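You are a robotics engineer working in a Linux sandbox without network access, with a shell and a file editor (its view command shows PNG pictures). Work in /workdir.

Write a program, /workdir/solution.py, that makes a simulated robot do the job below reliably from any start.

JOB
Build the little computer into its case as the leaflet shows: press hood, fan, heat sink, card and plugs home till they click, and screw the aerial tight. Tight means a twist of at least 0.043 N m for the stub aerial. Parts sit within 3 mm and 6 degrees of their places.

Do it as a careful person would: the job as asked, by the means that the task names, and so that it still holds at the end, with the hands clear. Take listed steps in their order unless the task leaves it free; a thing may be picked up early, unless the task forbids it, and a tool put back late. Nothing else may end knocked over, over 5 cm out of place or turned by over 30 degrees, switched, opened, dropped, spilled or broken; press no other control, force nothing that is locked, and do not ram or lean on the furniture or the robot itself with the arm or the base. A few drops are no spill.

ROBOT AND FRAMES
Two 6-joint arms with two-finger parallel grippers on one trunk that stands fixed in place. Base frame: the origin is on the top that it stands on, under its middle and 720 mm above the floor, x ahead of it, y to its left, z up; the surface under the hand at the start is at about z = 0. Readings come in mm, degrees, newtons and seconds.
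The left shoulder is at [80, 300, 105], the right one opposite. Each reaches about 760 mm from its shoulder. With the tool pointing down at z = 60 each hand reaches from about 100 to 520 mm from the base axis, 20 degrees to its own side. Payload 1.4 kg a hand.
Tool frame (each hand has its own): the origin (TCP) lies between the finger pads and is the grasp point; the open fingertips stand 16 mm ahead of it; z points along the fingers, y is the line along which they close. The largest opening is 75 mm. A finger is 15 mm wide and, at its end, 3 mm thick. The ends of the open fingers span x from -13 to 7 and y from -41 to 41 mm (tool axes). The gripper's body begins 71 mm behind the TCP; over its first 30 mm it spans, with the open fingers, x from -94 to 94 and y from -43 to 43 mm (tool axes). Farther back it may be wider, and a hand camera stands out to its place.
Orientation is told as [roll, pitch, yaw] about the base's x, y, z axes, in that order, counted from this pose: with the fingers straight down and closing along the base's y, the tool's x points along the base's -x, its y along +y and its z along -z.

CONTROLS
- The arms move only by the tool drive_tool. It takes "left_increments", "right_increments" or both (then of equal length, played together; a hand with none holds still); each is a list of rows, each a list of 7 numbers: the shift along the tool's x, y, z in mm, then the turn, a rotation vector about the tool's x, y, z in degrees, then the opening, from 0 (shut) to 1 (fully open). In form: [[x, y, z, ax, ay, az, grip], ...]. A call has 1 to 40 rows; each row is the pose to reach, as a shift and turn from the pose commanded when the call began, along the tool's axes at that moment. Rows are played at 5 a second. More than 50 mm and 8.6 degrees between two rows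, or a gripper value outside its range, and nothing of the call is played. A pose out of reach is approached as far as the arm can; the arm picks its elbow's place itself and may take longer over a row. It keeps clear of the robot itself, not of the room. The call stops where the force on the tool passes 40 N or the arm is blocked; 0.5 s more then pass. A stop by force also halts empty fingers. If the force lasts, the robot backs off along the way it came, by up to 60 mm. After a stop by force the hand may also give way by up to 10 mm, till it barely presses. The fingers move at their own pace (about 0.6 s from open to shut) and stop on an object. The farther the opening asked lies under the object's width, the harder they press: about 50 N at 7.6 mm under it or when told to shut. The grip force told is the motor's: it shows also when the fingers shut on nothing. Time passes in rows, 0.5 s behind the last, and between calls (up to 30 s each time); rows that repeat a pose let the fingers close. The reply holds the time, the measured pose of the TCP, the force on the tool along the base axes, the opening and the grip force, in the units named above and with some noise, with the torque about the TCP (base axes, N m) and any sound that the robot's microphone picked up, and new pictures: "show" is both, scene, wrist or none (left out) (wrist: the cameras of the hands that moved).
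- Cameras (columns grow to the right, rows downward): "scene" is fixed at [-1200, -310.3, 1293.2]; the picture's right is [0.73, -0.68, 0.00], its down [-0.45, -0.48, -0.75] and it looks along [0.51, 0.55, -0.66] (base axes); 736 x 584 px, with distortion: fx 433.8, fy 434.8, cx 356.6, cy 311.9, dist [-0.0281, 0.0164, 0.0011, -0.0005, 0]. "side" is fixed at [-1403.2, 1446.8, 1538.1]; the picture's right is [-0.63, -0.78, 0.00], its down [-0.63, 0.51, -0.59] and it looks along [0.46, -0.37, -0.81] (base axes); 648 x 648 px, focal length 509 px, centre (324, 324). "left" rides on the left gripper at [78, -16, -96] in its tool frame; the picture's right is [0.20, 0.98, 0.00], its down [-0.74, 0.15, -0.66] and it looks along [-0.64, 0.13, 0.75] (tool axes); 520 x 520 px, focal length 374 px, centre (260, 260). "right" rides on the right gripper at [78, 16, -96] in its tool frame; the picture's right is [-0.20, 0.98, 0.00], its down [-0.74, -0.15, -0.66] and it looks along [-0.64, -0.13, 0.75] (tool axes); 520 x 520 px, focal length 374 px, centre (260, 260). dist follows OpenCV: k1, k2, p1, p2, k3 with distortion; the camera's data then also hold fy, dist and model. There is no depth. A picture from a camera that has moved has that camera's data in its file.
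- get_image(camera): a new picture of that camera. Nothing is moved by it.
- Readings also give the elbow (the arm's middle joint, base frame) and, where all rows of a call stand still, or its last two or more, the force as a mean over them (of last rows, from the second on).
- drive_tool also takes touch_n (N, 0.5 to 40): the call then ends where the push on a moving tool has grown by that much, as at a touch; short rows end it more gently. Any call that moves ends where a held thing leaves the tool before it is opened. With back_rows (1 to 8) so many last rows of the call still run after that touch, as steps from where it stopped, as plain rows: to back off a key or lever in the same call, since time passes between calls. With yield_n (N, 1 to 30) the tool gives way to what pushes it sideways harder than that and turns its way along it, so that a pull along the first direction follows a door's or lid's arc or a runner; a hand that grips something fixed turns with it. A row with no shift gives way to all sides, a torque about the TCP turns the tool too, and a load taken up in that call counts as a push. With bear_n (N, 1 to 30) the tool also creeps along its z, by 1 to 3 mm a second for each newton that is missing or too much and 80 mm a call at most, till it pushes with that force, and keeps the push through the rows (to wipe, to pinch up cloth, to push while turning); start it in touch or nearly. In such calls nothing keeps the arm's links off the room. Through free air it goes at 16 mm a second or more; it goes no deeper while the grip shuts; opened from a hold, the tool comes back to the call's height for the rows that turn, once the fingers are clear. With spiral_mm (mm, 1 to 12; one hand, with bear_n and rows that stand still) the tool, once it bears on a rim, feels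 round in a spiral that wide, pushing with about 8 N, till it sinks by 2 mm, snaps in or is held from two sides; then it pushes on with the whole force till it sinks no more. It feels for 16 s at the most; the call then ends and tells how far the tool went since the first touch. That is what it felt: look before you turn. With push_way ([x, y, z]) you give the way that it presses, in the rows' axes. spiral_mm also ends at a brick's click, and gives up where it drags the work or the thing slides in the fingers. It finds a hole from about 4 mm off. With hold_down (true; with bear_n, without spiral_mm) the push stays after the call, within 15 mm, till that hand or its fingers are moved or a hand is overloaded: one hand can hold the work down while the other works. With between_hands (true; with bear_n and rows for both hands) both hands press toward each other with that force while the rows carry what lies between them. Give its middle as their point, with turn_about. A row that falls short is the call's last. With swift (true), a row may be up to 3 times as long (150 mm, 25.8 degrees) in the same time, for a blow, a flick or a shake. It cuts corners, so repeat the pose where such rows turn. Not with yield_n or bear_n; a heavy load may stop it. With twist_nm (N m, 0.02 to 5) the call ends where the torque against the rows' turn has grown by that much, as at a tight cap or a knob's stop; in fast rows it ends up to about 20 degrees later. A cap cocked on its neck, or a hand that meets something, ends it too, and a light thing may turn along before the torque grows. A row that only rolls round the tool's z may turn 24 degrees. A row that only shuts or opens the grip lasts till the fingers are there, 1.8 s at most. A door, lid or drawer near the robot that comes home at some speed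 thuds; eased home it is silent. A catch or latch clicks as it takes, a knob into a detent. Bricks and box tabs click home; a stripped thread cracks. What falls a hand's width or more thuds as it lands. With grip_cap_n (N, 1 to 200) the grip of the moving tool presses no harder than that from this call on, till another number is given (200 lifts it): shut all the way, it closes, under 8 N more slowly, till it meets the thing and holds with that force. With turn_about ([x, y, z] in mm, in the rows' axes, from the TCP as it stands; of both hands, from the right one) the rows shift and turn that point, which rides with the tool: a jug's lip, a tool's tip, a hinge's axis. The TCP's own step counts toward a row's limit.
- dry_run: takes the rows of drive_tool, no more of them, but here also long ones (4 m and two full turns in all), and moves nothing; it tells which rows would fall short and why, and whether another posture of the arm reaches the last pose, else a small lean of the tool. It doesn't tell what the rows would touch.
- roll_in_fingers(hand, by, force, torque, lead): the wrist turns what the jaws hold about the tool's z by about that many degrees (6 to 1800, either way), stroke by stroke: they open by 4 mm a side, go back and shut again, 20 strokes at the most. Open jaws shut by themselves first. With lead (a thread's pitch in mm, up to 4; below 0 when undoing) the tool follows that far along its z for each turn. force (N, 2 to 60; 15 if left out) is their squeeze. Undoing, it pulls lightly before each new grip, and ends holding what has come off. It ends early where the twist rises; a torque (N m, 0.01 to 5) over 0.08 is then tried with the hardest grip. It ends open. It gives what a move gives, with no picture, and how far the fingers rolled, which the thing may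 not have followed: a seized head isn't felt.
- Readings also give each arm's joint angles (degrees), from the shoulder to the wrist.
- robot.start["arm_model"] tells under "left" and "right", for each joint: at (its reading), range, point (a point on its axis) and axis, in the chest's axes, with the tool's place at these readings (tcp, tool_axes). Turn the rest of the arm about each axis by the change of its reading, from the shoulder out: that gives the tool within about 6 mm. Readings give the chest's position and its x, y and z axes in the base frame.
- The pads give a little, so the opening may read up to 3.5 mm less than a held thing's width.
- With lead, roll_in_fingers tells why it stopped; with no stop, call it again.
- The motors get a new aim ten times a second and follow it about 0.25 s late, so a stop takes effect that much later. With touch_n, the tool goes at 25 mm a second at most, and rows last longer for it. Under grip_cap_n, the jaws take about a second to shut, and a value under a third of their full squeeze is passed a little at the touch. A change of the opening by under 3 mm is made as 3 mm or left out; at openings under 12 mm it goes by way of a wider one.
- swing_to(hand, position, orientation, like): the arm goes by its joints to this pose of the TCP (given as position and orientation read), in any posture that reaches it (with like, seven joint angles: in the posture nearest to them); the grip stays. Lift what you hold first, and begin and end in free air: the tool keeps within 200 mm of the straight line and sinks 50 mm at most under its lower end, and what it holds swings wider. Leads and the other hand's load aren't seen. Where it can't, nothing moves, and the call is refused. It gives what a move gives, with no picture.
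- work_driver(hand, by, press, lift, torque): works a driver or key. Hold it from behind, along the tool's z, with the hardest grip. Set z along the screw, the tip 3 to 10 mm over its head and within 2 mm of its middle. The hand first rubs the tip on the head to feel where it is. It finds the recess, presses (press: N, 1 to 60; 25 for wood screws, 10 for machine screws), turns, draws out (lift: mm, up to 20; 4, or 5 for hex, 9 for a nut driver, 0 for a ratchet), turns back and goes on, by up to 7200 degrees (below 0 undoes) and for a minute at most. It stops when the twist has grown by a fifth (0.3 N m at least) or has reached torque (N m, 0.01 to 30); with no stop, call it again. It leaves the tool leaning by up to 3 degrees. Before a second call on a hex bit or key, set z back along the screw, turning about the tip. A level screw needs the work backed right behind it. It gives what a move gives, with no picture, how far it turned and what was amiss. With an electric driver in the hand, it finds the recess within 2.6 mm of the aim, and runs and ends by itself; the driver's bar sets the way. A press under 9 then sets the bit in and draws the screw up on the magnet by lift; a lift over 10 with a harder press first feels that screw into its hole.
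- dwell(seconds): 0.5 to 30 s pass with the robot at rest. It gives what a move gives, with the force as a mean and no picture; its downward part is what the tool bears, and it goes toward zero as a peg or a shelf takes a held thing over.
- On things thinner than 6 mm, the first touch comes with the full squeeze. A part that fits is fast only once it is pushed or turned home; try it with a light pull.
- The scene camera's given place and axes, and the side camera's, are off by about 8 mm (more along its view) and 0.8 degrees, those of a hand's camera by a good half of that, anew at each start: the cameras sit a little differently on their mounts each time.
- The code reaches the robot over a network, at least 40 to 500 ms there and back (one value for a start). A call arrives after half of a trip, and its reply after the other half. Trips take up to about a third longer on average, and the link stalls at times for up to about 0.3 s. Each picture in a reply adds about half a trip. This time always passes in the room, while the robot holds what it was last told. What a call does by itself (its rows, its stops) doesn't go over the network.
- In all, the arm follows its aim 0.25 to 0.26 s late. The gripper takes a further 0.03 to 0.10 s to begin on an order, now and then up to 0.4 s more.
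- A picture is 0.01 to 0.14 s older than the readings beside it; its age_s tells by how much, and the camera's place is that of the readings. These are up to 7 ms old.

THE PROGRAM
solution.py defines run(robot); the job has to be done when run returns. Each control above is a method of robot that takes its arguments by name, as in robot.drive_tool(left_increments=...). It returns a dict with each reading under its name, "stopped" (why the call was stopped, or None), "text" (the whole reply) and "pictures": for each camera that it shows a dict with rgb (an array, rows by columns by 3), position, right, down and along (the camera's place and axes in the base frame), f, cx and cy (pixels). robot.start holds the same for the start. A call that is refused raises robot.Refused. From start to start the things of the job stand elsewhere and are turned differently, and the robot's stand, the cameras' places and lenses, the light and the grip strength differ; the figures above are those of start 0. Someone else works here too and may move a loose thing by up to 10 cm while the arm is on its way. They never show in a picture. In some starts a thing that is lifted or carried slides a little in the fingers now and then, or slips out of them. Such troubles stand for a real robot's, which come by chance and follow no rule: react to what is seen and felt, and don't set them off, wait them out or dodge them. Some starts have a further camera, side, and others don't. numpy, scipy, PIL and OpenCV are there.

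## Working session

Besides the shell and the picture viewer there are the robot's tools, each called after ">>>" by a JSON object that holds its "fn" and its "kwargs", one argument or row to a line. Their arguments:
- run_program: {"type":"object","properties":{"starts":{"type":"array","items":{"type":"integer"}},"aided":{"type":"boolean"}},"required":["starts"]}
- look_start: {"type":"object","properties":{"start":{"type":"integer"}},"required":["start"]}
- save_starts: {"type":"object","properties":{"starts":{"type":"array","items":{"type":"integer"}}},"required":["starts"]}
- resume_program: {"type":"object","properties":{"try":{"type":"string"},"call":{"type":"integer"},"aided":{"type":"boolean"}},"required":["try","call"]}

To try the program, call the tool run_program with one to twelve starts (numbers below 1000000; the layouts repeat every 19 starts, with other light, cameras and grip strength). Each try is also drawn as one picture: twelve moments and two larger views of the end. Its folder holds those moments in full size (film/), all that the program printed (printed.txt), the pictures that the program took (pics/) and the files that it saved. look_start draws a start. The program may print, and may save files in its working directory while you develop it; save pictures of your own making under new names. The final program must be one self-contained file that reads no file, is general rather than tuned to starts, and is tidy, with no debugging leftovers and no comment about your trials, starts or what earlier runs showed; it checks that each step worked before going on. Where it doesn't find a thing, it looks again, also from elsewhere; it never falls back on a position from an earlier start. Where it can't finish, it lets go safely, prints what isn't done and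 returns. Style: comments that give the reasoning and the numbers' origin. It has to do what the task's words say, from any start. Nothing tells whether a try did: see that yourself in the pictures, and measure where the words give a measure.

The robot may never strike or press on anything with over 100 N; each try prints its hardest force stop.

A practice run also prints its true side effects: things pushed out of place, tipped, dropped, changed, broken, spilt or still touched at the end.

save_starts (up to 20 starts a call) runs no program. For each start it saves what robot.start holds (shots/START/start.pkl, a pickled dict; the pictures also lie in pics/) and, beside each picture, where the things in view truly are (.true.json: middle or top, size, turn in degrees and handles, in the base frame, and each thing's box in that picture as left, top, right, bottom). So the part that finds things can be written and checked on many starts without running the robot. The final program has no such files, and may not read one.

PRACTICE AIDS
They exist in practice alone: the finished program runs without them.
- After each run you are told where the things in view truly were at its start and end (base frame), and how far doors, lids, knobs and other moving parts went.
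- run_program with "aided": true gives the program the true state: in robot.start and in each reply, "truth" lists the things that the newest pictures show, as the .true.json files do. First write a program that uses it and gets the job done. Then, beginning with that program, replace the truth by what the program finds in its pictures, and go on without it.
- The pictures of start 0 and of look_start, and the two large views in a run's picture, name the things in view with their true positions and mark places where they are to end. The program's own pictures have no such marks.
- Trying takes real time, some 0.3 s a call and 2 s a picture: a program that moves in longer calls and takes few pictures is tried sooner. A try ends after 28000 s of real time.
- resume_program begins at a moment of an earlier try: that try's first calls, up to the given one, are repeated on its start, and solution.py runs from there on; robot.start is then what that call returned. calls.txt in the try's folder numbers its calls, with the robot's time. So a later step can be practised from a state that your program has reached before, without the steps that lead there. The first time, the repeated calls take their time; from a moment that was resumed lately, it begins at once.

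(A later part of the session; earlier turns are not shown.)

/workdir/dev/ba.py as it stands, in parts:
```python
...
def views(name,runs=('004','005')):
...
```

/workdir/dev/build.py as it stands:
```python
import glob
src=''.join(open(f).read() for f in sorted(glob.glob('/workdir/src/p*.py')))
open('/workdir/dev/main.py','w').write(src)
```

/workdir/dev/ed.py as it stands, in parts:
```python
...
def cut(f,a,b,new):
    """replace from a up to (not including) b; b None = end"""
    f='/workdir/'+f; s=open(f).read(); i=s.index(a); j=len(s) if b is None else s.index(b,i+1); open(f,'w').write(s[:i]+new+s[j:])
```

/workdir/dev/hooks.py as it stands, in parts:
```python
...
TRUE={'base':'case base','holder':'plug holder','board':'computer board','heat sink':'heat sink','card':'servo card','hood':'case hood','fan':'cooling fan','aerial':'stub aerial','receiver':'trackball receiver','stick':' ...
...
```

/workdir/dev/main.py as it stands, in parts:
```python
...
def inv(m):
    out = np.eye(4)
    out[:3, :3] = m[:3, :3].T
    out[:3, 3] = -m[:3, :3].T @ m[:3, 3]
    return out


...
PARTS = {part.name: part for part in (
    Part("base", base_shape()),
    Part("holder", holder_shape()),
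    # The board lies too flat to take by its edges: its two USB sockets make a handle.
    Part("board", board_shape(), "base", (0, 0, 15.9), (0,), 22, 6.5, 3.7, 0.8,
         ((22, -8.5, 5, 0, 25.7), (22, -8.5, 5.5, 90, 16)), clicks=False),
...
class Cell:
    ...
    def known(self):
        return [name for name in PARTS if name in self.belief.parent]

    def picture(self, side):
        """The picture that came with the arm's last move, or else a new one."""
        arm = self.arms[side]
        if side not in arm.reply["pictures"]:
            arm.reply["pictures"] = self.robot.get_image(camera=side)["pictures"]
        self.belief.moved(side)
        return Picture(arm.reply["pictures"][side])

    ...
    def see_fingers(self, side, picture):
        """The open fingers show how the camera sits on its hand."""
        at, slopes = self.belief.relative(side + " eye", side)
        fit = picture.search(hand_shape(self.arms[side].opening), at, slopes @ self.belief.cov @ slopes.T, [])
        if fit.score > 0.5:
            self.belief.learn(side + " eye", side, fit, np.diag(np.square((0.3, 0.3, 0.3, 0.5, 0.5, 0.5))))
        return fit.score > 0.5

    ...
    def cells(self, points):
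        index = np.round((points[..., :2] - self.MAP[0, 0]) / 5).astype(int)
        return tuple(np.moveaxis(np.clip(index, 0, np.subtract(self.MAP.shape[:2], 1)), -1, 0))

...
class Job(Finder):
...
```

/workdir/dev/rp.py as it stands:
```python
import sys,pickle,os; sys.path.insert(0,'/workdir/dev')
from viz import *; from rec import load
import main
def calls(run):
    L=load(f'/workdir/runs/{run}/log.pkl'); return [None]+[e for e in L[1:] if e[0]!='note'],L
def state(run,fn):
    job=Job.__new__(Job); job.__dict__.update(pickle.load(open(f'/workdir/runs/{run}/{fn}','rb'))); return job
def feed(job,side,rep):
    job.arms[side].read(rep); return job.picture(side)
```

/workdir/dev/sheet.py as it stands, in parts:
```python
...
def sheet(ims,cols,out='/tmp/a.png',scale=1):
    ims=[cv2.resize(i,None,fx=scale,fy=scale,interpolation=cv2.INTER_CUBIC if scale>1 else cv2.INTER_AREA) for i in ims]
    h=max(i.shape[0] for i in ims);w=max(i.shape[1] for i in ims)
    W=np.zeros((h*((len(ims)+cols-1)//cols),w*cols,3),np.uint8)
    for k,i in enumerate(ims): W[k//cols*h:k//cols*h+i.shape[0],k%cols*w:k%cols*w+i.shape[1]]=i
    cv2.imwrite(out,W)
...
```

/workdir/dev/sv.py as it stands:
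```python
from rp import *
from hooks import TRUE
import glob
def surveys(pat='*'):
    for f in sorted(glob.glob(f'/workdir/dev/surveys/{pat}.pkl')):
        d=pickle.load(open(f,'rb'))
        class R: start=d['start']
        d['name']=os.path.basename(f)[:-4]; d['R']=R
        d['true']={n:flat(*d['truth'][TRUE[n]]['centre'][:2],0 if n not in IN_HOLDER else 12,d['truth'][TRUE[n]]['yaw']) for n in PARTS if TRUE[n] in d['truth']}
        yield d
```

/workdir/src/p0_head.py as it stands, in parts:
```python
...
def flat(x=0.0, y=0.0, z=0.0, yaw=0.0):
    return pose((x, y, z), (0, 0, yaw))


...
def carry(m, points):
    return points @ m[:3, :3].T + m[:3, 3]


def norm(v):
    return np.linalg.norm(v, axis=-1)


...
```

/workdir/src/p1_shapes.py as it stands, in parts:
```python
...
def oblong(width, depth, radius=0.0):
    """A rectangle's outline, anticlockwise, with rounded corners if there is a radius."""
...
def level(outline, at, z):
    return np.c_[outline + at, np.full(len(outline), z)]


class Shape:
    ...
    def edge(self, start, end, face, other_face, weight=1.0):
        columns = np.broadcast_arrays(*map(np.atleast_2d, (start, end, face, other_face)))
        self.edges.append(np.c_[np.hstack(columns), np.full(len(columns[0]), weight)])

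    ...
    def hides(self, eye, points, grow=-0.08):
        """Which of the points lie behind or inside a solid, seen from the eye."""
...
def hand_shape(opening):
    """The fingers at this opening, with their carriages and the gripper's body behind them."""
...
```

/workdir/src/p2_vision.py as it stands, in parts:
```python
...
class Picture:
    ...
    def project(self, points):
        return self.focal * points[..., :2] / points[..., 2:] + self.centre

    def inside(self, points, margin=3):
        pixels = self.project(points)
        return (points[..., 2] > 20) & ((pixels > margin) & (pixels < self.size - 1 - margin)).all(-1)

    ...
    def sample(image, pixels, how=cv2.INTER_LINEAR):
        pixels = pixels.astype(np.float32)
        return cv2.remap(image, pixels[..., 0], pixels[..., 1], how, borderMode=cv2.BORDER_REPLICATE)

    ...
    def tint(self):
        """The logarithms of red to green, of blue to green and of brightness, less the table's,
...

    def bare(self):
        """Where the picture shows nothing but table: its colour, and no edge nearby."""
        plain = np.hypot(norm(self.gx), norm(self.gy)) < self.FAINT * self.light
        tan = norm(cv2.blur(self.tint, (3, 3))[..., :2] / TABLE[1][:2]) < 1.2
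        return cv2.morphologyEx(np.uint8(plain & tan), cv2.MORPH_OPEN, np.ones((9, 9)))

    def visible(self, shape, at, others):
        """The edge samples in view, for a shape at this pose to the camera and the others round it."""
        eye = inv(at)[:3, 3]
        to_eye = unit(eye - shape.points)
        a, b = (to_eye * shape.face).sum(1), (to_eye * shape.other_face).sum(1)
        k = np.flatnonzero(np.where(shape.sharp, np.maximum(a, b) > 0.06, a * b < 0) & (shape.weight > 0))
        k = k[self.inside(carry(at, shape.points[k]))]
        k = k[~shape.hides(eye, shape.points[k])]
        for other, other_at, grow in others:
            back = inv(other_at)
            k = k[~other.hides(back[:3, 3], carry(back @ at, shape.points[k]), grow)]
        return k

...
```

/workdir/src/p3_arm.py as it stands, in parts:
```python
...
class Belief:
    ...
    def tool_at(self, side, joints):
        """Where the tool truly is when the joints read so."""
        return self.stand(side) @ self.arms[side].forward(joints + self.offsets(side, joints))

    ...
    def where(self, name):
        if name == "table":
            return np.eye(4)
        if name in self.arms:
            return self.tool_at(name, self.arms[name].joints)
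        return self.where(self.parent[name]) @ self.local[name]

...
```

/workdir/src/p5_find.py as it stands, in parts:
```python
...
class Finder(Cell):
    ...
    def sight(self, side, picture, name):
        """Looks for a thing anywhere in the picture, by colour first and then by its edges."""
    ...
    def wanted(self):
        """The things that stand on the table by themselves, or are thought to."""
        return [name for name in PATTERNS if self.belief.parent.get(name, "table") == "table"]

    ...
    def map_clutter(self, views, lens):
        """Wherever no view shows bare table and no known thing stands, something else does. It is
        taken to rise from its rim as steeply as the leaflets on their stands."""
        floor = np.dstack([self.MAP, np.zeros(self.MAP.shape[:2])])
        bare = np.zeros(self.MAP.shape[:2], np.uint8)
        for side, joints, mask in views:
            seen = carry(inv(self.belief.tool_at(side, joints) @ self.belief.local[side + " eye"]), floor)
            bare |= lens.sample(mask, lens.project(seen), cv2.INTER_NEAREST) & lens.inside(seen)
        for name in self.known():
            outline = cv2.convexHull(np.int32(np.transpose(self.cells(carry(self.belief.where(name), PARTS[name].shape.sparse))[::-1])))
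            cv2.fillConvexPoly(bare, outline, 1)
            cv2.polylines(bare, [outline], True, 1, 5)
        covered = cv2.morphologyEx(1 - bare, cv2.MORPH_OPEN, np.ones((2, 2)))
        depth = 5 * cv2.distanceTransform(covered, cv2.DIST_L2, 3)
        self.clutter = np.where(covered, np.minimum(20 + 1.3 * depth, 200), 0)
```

```bash
cd /workdir; sed -n 1,45p dev/lay.txt; grep -i leaflet dev/lay.txt | head -60; cat dev/_t.py; ls dev/surveys runs
```

```text
== start 0 ['scene', 'right', 'left', 'side'] [398.1, 294.8, 106.8] [398.3, -294.3, 124.9] [-0.0, 0.0, 105.0]
   case base              [347.0, 18.0, 12.0] [150.0, 100.0, 23.0] -91.0 0 [0.0, 23.0] 
   computer board         [77.0, 140.0, 9.0] [88.0, 56.0, 17.0] 129.0 0 [0.0, 17.0] 
   heat sink              [415.0, 247.0, 9.0] [22.0, 22.0, 18.0] -121.0 0 [0.0, 18.0] 
   servo card             [214.0, 29.0, 13.0] [33.0, 8.0, 25.0] 20.0 0 [0.0, 25.0] 
   case hood              [297.0, 203.0, 22.0] [118.0, 59.0, 44.0] 93.0 0 [0.0, 44.0] 
   cooling fan            [159.0, -54.0, 8.0] [34.0, 34.0, 15.0] -70.0 0 [0.0, 15.0] 
   stub aerial            [311.0, -218.0, 58.0] [12.0, 12.0, 92.0] -99.0 0 [12.0, 104.0] 
   trackball receiver     [272.0, -209.0, 37.0] [18.0, 8.0, 49.0] -99.0 0 [12.0, 61.0] 
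   memory stick           [281.0, -154.0, 41.0] [18.0, 8.0, 57.0] -99.0 0 [12.0, 69.0] 
   wrist rest             [307.0, 430.0, 12.0] [120.0, 38.0, 24.0] 0.0 0 [0.0, 24.0] 
   plug holder            [296.0, -185.0, 11.0] [110.0, 80.0, 22.0] -99.0 0 [0.0, 22.0] 
   small dish             [232.0, 345.0, 11.0] [66.0, 66.0, 22.0] -90.0 0 [0.0, 22.0] 
   trackball ball         [221.0, -330.0, 25.0] [40.0, 40.0, 40.0] 10.0 0 [5.0, 45.0] 
   small dish             [221.0, -330.0, 11.0] [66.0, 66.0, 22.0] -92.0 0 [0.0, 22.0] 
   leaflet                [533.0, -109.0, 118.0] [420.0, 235.0, 236.0] -90.0 0 [0.0, 236.0] 
   key cap                [347.0, 520.0, 8.0] [26.0, 26.0, 15.0] -90.0 0 [0.0, 15.0] 
== start 1 ['scene', 'right', 'left', 'side'] [397.6, 293.6, 117.7] [397.8, -294.6, 125.0] [0.0, -0.1, 105.2]
   case base              [288.0, -62.0, 12.0] [150.0, 100.0, 23.0] -103.0 0 [0.0, 23.0] 
   computer board         [90.0, 26.0, 9.0] [88.0, 56.0, 17.0] -87.0 0 [0.0, 17.0] 
   heat sink              [249.0, 114.0, 9.0] [22.0, 22.0, 18.0] 117.0 0 [0.0, 18.0] 
   servo card             [148.0, -135.0, 13.0] [33.0, 8.0, 25.0] 64.0 0 [0.0, 25.0] 
   case hood              [355.0, 101.0, 22.0] [118.0, 59.0, 44.0] 152.0 0 [0.0, 44.0] 
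   cooling fan            [166.0, -46.0, 8.0] [34.0, 34.0, 15.0] -168.0 0 [0.0, 15.0] 
   stub aerial            [243.0, -259.0, 58.0] [12.0, 12.0, 92.0] -104.0 0 [12.0, 104.0] 
   memory stick           [218.0, -193.0, 41.0] [18.0, 8.0, 57.0] -104.0 0 [12.0, 69.0] 
   trackball ball         [354.0, -361.0, 25.0] [40.0, 40.0, 40.0] 16.0 0 [5.0, 45.0] 
   small dish             [354.0, -361.0, 11.0] [66.0, 66.0, 22.0] -86.0 0 [0.0, 22.0] 
   wrist rest             [307.0, 380.0, 12.0] [120.0, 38.0, 24.0] 0.0 0 [0.0, 24.0] 
   small dish             [232.0, 295.0, 11.0] [66.0, 66.0, 22.0] -90.0 0 [0.0, 22.0] 
   key cap                [347.0, 470.0, 8.0] [26.0, 26.0, 15.0] -90.0 0 [0.0, 15.0] 
   plug holder            [231.0, -225.0, 11.0] [110.0, 80.0, 22.0] -104.0 0 [0.0, 22.0] 
   resin ball             [427.0, 535.0, 33.0] [52.0, 52.0, 52.0] -90.0 0 [7.0, 59.0] 
   ball rest              [427.0, 535.0, 6.0] [48.0, 48.0, 12.0] -90.0 0 [0.0, 12.0] 
== start 2 ['scene', 'right', 'left', 'side'] [398.0, 294.3, 115.3] [398.2, -294.2, 123.9] [-0.0, -0.1, 105.0]
   case base              [305.0, 17.0, 12.0] [150.0, 100.0, 23.0] -1.0 0 [0.0, 23.0] 
   computer board         [170.0, 184.0, 9.0] [88.0, 56.0, 17.0] -71.0 0 [0.0, 17.0] 
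   heat sink              [117.0, 58.0, 9.0] [22.0, 22.0, 18.0] -34.0 0 [0.0, 18.0] 
   servo card             [350.0, -176.0, 13.0] [33.0, 8.0, 25.0] 155.0 0 [0.0, 25.0] 
   case hood              [450.0, 308.0, 22.0] [118.0, 59.0, 44.0] 88.0 0 [0.0, 44.0] 
   cooling fan            [216.0, -222.0, 8.0] [34.0, 34.0, 15.0] -62.0 0 [0.0, 15.0] 
   stub aerial            [255.0, -139.0, 58.0] [12.0, 12.0, 92.0] -85.0 0 [12.0, 104.0] 
   trackball receiver     [215.0, -141.0, 37.0] [18.0, 8.0, 49.0] -85.0 0 [12.0, 61.0] 
   memory stick           [210.0, -85.0, 41.0] [18.0, 8.0, 57.0] -85.0 0 [12.0, 69.0] 
   trackball ball         [347.0, -312.0, 25.0] [40.0, 40.0, 40.0] -2.0 0 [5.0, 45.0] 
   leaflet                [533.0, -109.0, 118.0] [420.0, 235.0, 236.0] -90.0 0 [0.0, 236.0] 
   leaflet                [589.0, 7.0, 118.0] [420.0, 235.0, 236.0] -96.0 0 [0.0, 236.0] 
   leaflet                [552.0, -179.0, 118.0] [420.0, 235.0, 236.0] -87.0 0 [0.0, 236.0] 
   leaflet                [548.0, -141.0, 118.0] [420.0, 235.0, 236.0] -79.0 0 [0.0, 236.0] 
   leaflet                [549.0, -361.0, 118.0] [420.0, 235.0, 236.0] -88.0 0 [0.0, 236.0] 
   leaflet                [548.0, 52.0, 118.0] [420.0, 235.0, 236.0] -90.0 0 [0.0, 236.0] 
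   leaflet                [578.0, 38.0, 118.0] [420.0, 235.0, 236.0] -87.0 0 [0.0, 236.0] 
   leaflet                [523.0, 136.0, 118.0] [420.0, 235.0, 236.0] -92.0 0 [0.0, 236.0] 
   leaflet                [481.0, -100.0, 118.0] [420.0, 235.0, 236.0] -90.0 0 [0.0, 236.0] 
   leaflet                [552.0, -109.0, 118.0] [420.0, 235.0, 236.0] -94.0 0 [0.0, 236.0] 
   leaflet                [512.0, -95.0, 118.0] [420.0, 235.0, 236.0] -86.0 0 [0.0, 236.0] 
   leaflet                [473.0, 64.0, 118.0] [420.0, 235.0, 236.0] -89.0 0 [0.0, 236.0] 
   leaflet                [466.0, 17.0, 118.0] [420.0, 235.0, 236.0] -89.0 0 [0.0, 236.0] 
   leaflet                [575.0, -88.0, 118.0] [420.0, 235.0, 236.0] -86.0 0 [0.0, 236.0] 
   leaflet                [559.0, -42.0, 118.0] [420.0, 235.0, 236.0] -79.0 0 [0.0, 236.0] 
   leaflet                [534.0, -153.0, 118.0] [420.0, 235.0, 236.0] -97.0 0 [0.0, 236.0] 
   leaflet                [533.0, -109.0, 118.0] [420.0, 235.0, 236.0] -90.0 0 [0.0, 236.0] 
from sv import *
import time,io,contextlib
ims=[]
for d in surveys('01[15]*'):
    job=Job(d['R']); views=[]
    for side in job.arms: job.see_fingers(side,job.picture(side))
    with contextlib.redirect_stdout(io.StringIO()):
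      for v,(side,rep) in enumerate(d['views']):
        pic=feed(job,side,rep); views.append((side,job.arms[side].joints,pic.bare()))
        for n in job.wanted(): job.sight(side,pic,n)
    job.map_clutter(views,pic)
    print(d['name'],*[f'{n[:4]} {job.merits[n]:.2f} '+(str(np.r_[(job.belief.where(n)-d["true"][n])[:2,3],(diff(d["true"][n],job.belief.where(n))[5]+180/len(PARTS[n].turns))%(360/len(PARTS[n].turns))-180/len(PARTS[n].turns)].round().astype(int)) if job.merits[n] and n in d['true'] else '-') for n in PATTERNS])
    im=cv2.applyColorMap(np.uint8(job.clutter*1.25),cv2.COLORMAP_VIRIDIS); im[job.clutter==0]=(200,200,200)
    for n in job.known(): im[job.cells(carry(job.belief.where(n),PARTS[n].shape.sparse))]=(0,0,255)
    for t in d['truth'].values():
        if t['name'] not in TRUE.values():
            c=carry(flat(*t['centre'][:2],0,t['yaw']),level(oblong(*t['size'][:2]),(0,0),0)); cv2.polylines(im,[np.int32(np.transpose(job.cells(c)[::-1]))],True,(255,255,255))
    ims.append(im[::-1,::-1][20:-25,30:-30].copy())
sheet(ims[4:],3,scale=1.8)
dev/surveys:
008_start13.pkl
008_start15.pkl
008_start2.pkl
008_start4.pkl
008_start6.pkl
008_start9.pkl
010_start15.pkl
010_start2.pkl
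010_start4.pkl
011_start0.pkl
011_start15.pkl
011_start2.pkl
011_start4.pkl
015_start19.pkl
015_start21.pkl
015_start23.pkl
015_start24.pkl
015_start28.pkl
015_start30.pkl

runs:
002_start7
003_start7
004_start7
005_start8
006_start7
007_start7
007_start8
008_start13
008_start15
008_start2
008_start4
008_start6
008_start9
009_start6
010_start0
010_start15
010_start2
010_start4
011_start0
011_start15
011_start2
011_start4
012_start2
013_start2
014_start2
015_start19
015_start21
015_start23
015_start24
015_start28
015_start30
016_start21
017_start21
018_start19
```

View /workdir/start0/pics/000_scene.png

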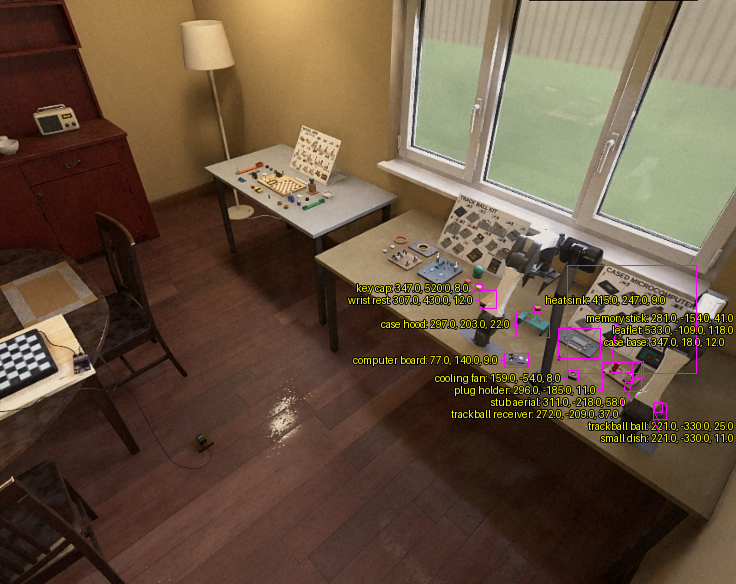

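```bash
cd /workdir/dev; cat sheet.py; cat > _t.py <<'E'
from sv import *
ims=[]
for d in surveys('015*'):
    job=Job(d['R'])
    for v,(side,rep) in enumerate(d['views']):
        if v not in (0,5): continue
        pic=feed(job,side,rep); b=pic.bare()
        im=pic.rgb[...,::-1].copy(); 
        t=np.uint8(np.clip(128+pic.tint[...,2]*200,0,255)); t=np.dstack([t]*3); t[b>0,0]=0
        ims+= [im,t]
sheet(ims,6,scale=.6)
E
python _t.py
```

```text
import sys,cv2,numpy as np
def sheet(ims,cols,out='/tmp/a.png',scale=1):
    ims=[cv2.resize(i,None,fx=scale,fy=scale,interpolation=cv2.INTER_CUBIC if scale>1 else cv2.INTER_AREA) for i in ims]
    h=max(i.shape[0] for i in ims);w=max(i.shape[1] for i in ims)
    W=np.zeros((h*((len(ims)+cols-1)//cols),w*cols,3),np.uint8)
    for k,i in enumerate(ims): W[k//cols*h:k//cols*h+i.shape[0],k%cols*w:k%cols*w+i.shape[1]]=i
    cv2.imwrite(out,W)
if __name__=='__main__':
    ims=[]
    for f in sys.argv[3:]:
        i=cv2.imread(f); cv2.putText(i,f.split('/')[-1][:-4],(4,14),0,.45,(0,255,255),1); ims.append(i)
    sheet(ims,int(sys.argv[1]),scale=float(sys.argv[2]))
```

View /tmp/a.png

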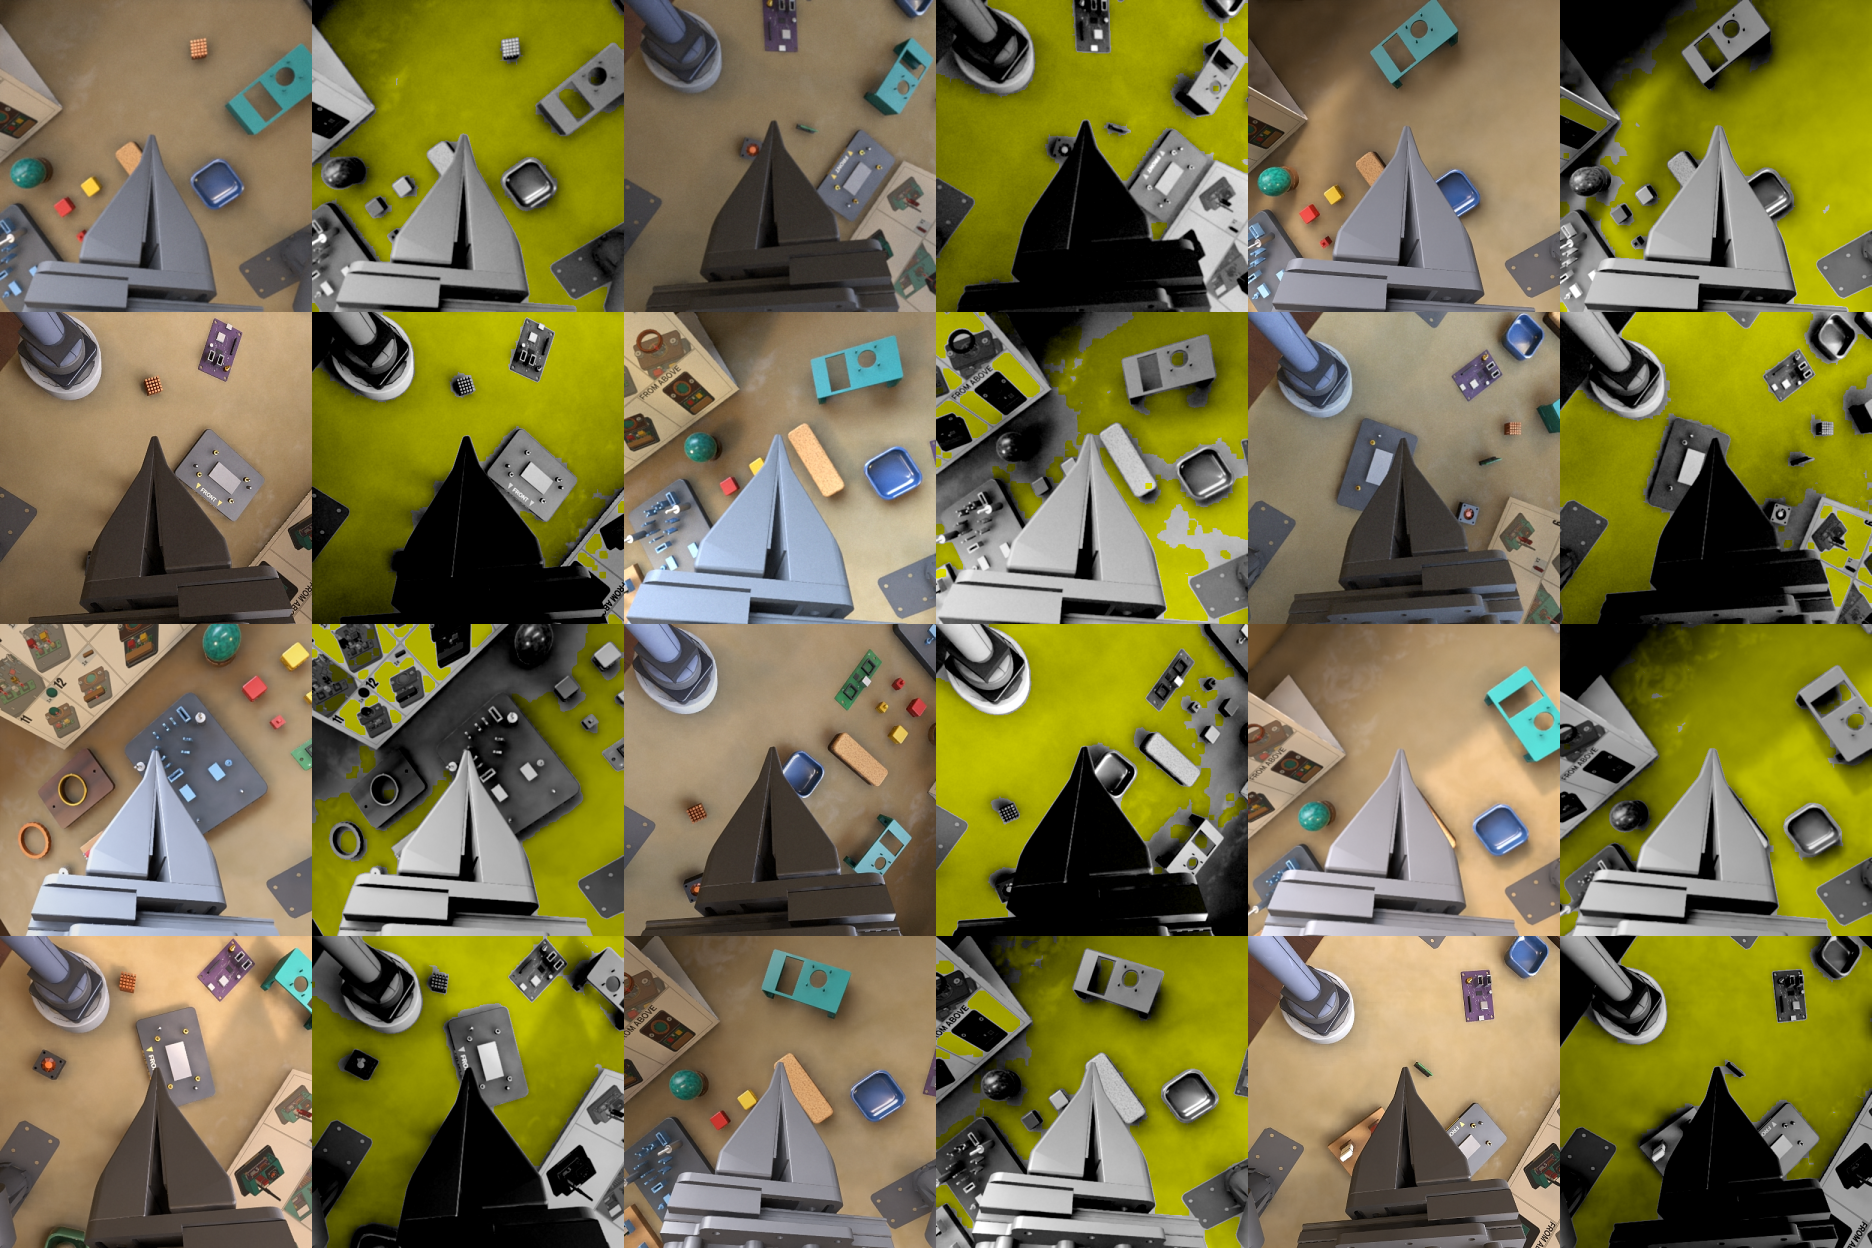

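```bash
cd /workdir/dev; cat > _e.py <<'E'
from ed import *
cut('src/p2_vision.py','    def bare(self):','    def visible(','''    def bare(self):
        """Where the picture shows nothing but table: roughly its colour, in light or shade, and no
        edge. The leaflets' paper is like that too, but only in patches under 60 pixels wide."""
        plain = np.hypot(norm(self.gx), norm(self.gy)) < self.FAINT * self.light
        tan = norm((cv2.blur(self.tint, (3, 3))[..., :2] - (0.04, -0.04)) / (0.16, 0.17)) < 1
        mask = cv2.morphologyEx(np.uint8(plain & tan), cv2.MORPH_OPEN, np.ones((7, 7)))
        patches = cv2.connectedComponents(mask)[1]
        return np.uint8(np.isin(patches, patches[cv2.distanceTransform(np.pad(mask, 1), cv2.DIST_L2, 3)[1:-1, 1:-1] > 30]))

''')
cut('src/p5_find.py','        bare = np.zeros(self.MAP','        for name in self.known():\n            outline','''        votes = np.zeros(self.MAP.shape[:2])
        for side, joints, mask in views:
            mount, on_hand = self.belief.local[side + " eye"], carry(inv(self.belief.tool_at(side, joints)), floor)
            seen = carry(inv(mount), on_hand)
            in_view = lens.inside(seen)
            in_view[in_view] = ~hand_shape(0).hides(mount[:3, 3], on_hand[in_view], 4)
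            # Each thing hides some table behind it, so a view of bare table counts for more.
            votes += in_view * (3.0 * lens.sample(mask, lens.project(seen), cv2.INTER_NEAREST) - 1)
        bare = np.uint8(votes > 0)
''')
E
cat ed.py; python _e.py; python build.py; cat > _t.py <<'E'
from sv import *
import time,io,contextlib
ims=[]
for d in surveys('015*'):
    job=Job(d['R']); views=[]
    for side in job.arms: job.see_fingers(side,job.picture(side))
    with contextlib.redirect_stdout(io.StringIO()):
      for v,(side,rep) in enumerate(d['views']):
        pic=feed(job,side,rep); views.append((side,job.arms[side].joints,pic.bare()))
        for n in job.wanted(): job.sight(side,pic,n)
    t=time.time(); job.map_clutter(views,pic); print(time.time()-t)
    im=cv2.applyColorMap(np.uint8(job.clutter*1.25),cv2.COLORMAP_VIRIDIS); im[job.clutter==0]=(200,200,200)
    for n in job.known(): im[job.cells(carry(job.belief.where(n),PARTS[n].shape.sparse))]=(0,0,255)
    for t in d['truth'].values():
        if t['name'] not in TRUE.values():
            c=carry(flat(*t['centre'][:2],0,t['yaw']),level(oblong(*t['size'][:2]),(0,0),0)); cv2.polylines(im,[np.int32(np.transpose(job.cells(c)[::-1]))],True,(255,255,255))
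    ims.append(im[::-1,::-1][20:-25,30:-30].copy())
sheet(ims,3,scale=1.8)
E
python _t.py
```

```text
def sub(f,a,b,c=1):
    f='/workdir/'+f; s=open(f).read(); assert a in s,(f,a); open(f,'w').write(s.replace(a,b,c))
def cut(f,a,b,new):
    """replace from a up to (not including) b; b None = end"""
    f='/workdir/'+f; s=open(f).read(); i=s.index(a); j=len(s) if b is None else s.index(b,i+1); open(f,'w').write(s[:i]+new+s[j:])
0.05490708351135254
0.0486600399017334
0.047380924224853516
0.0515904426574707
0.05215859413146973
0.0528256893157959
```

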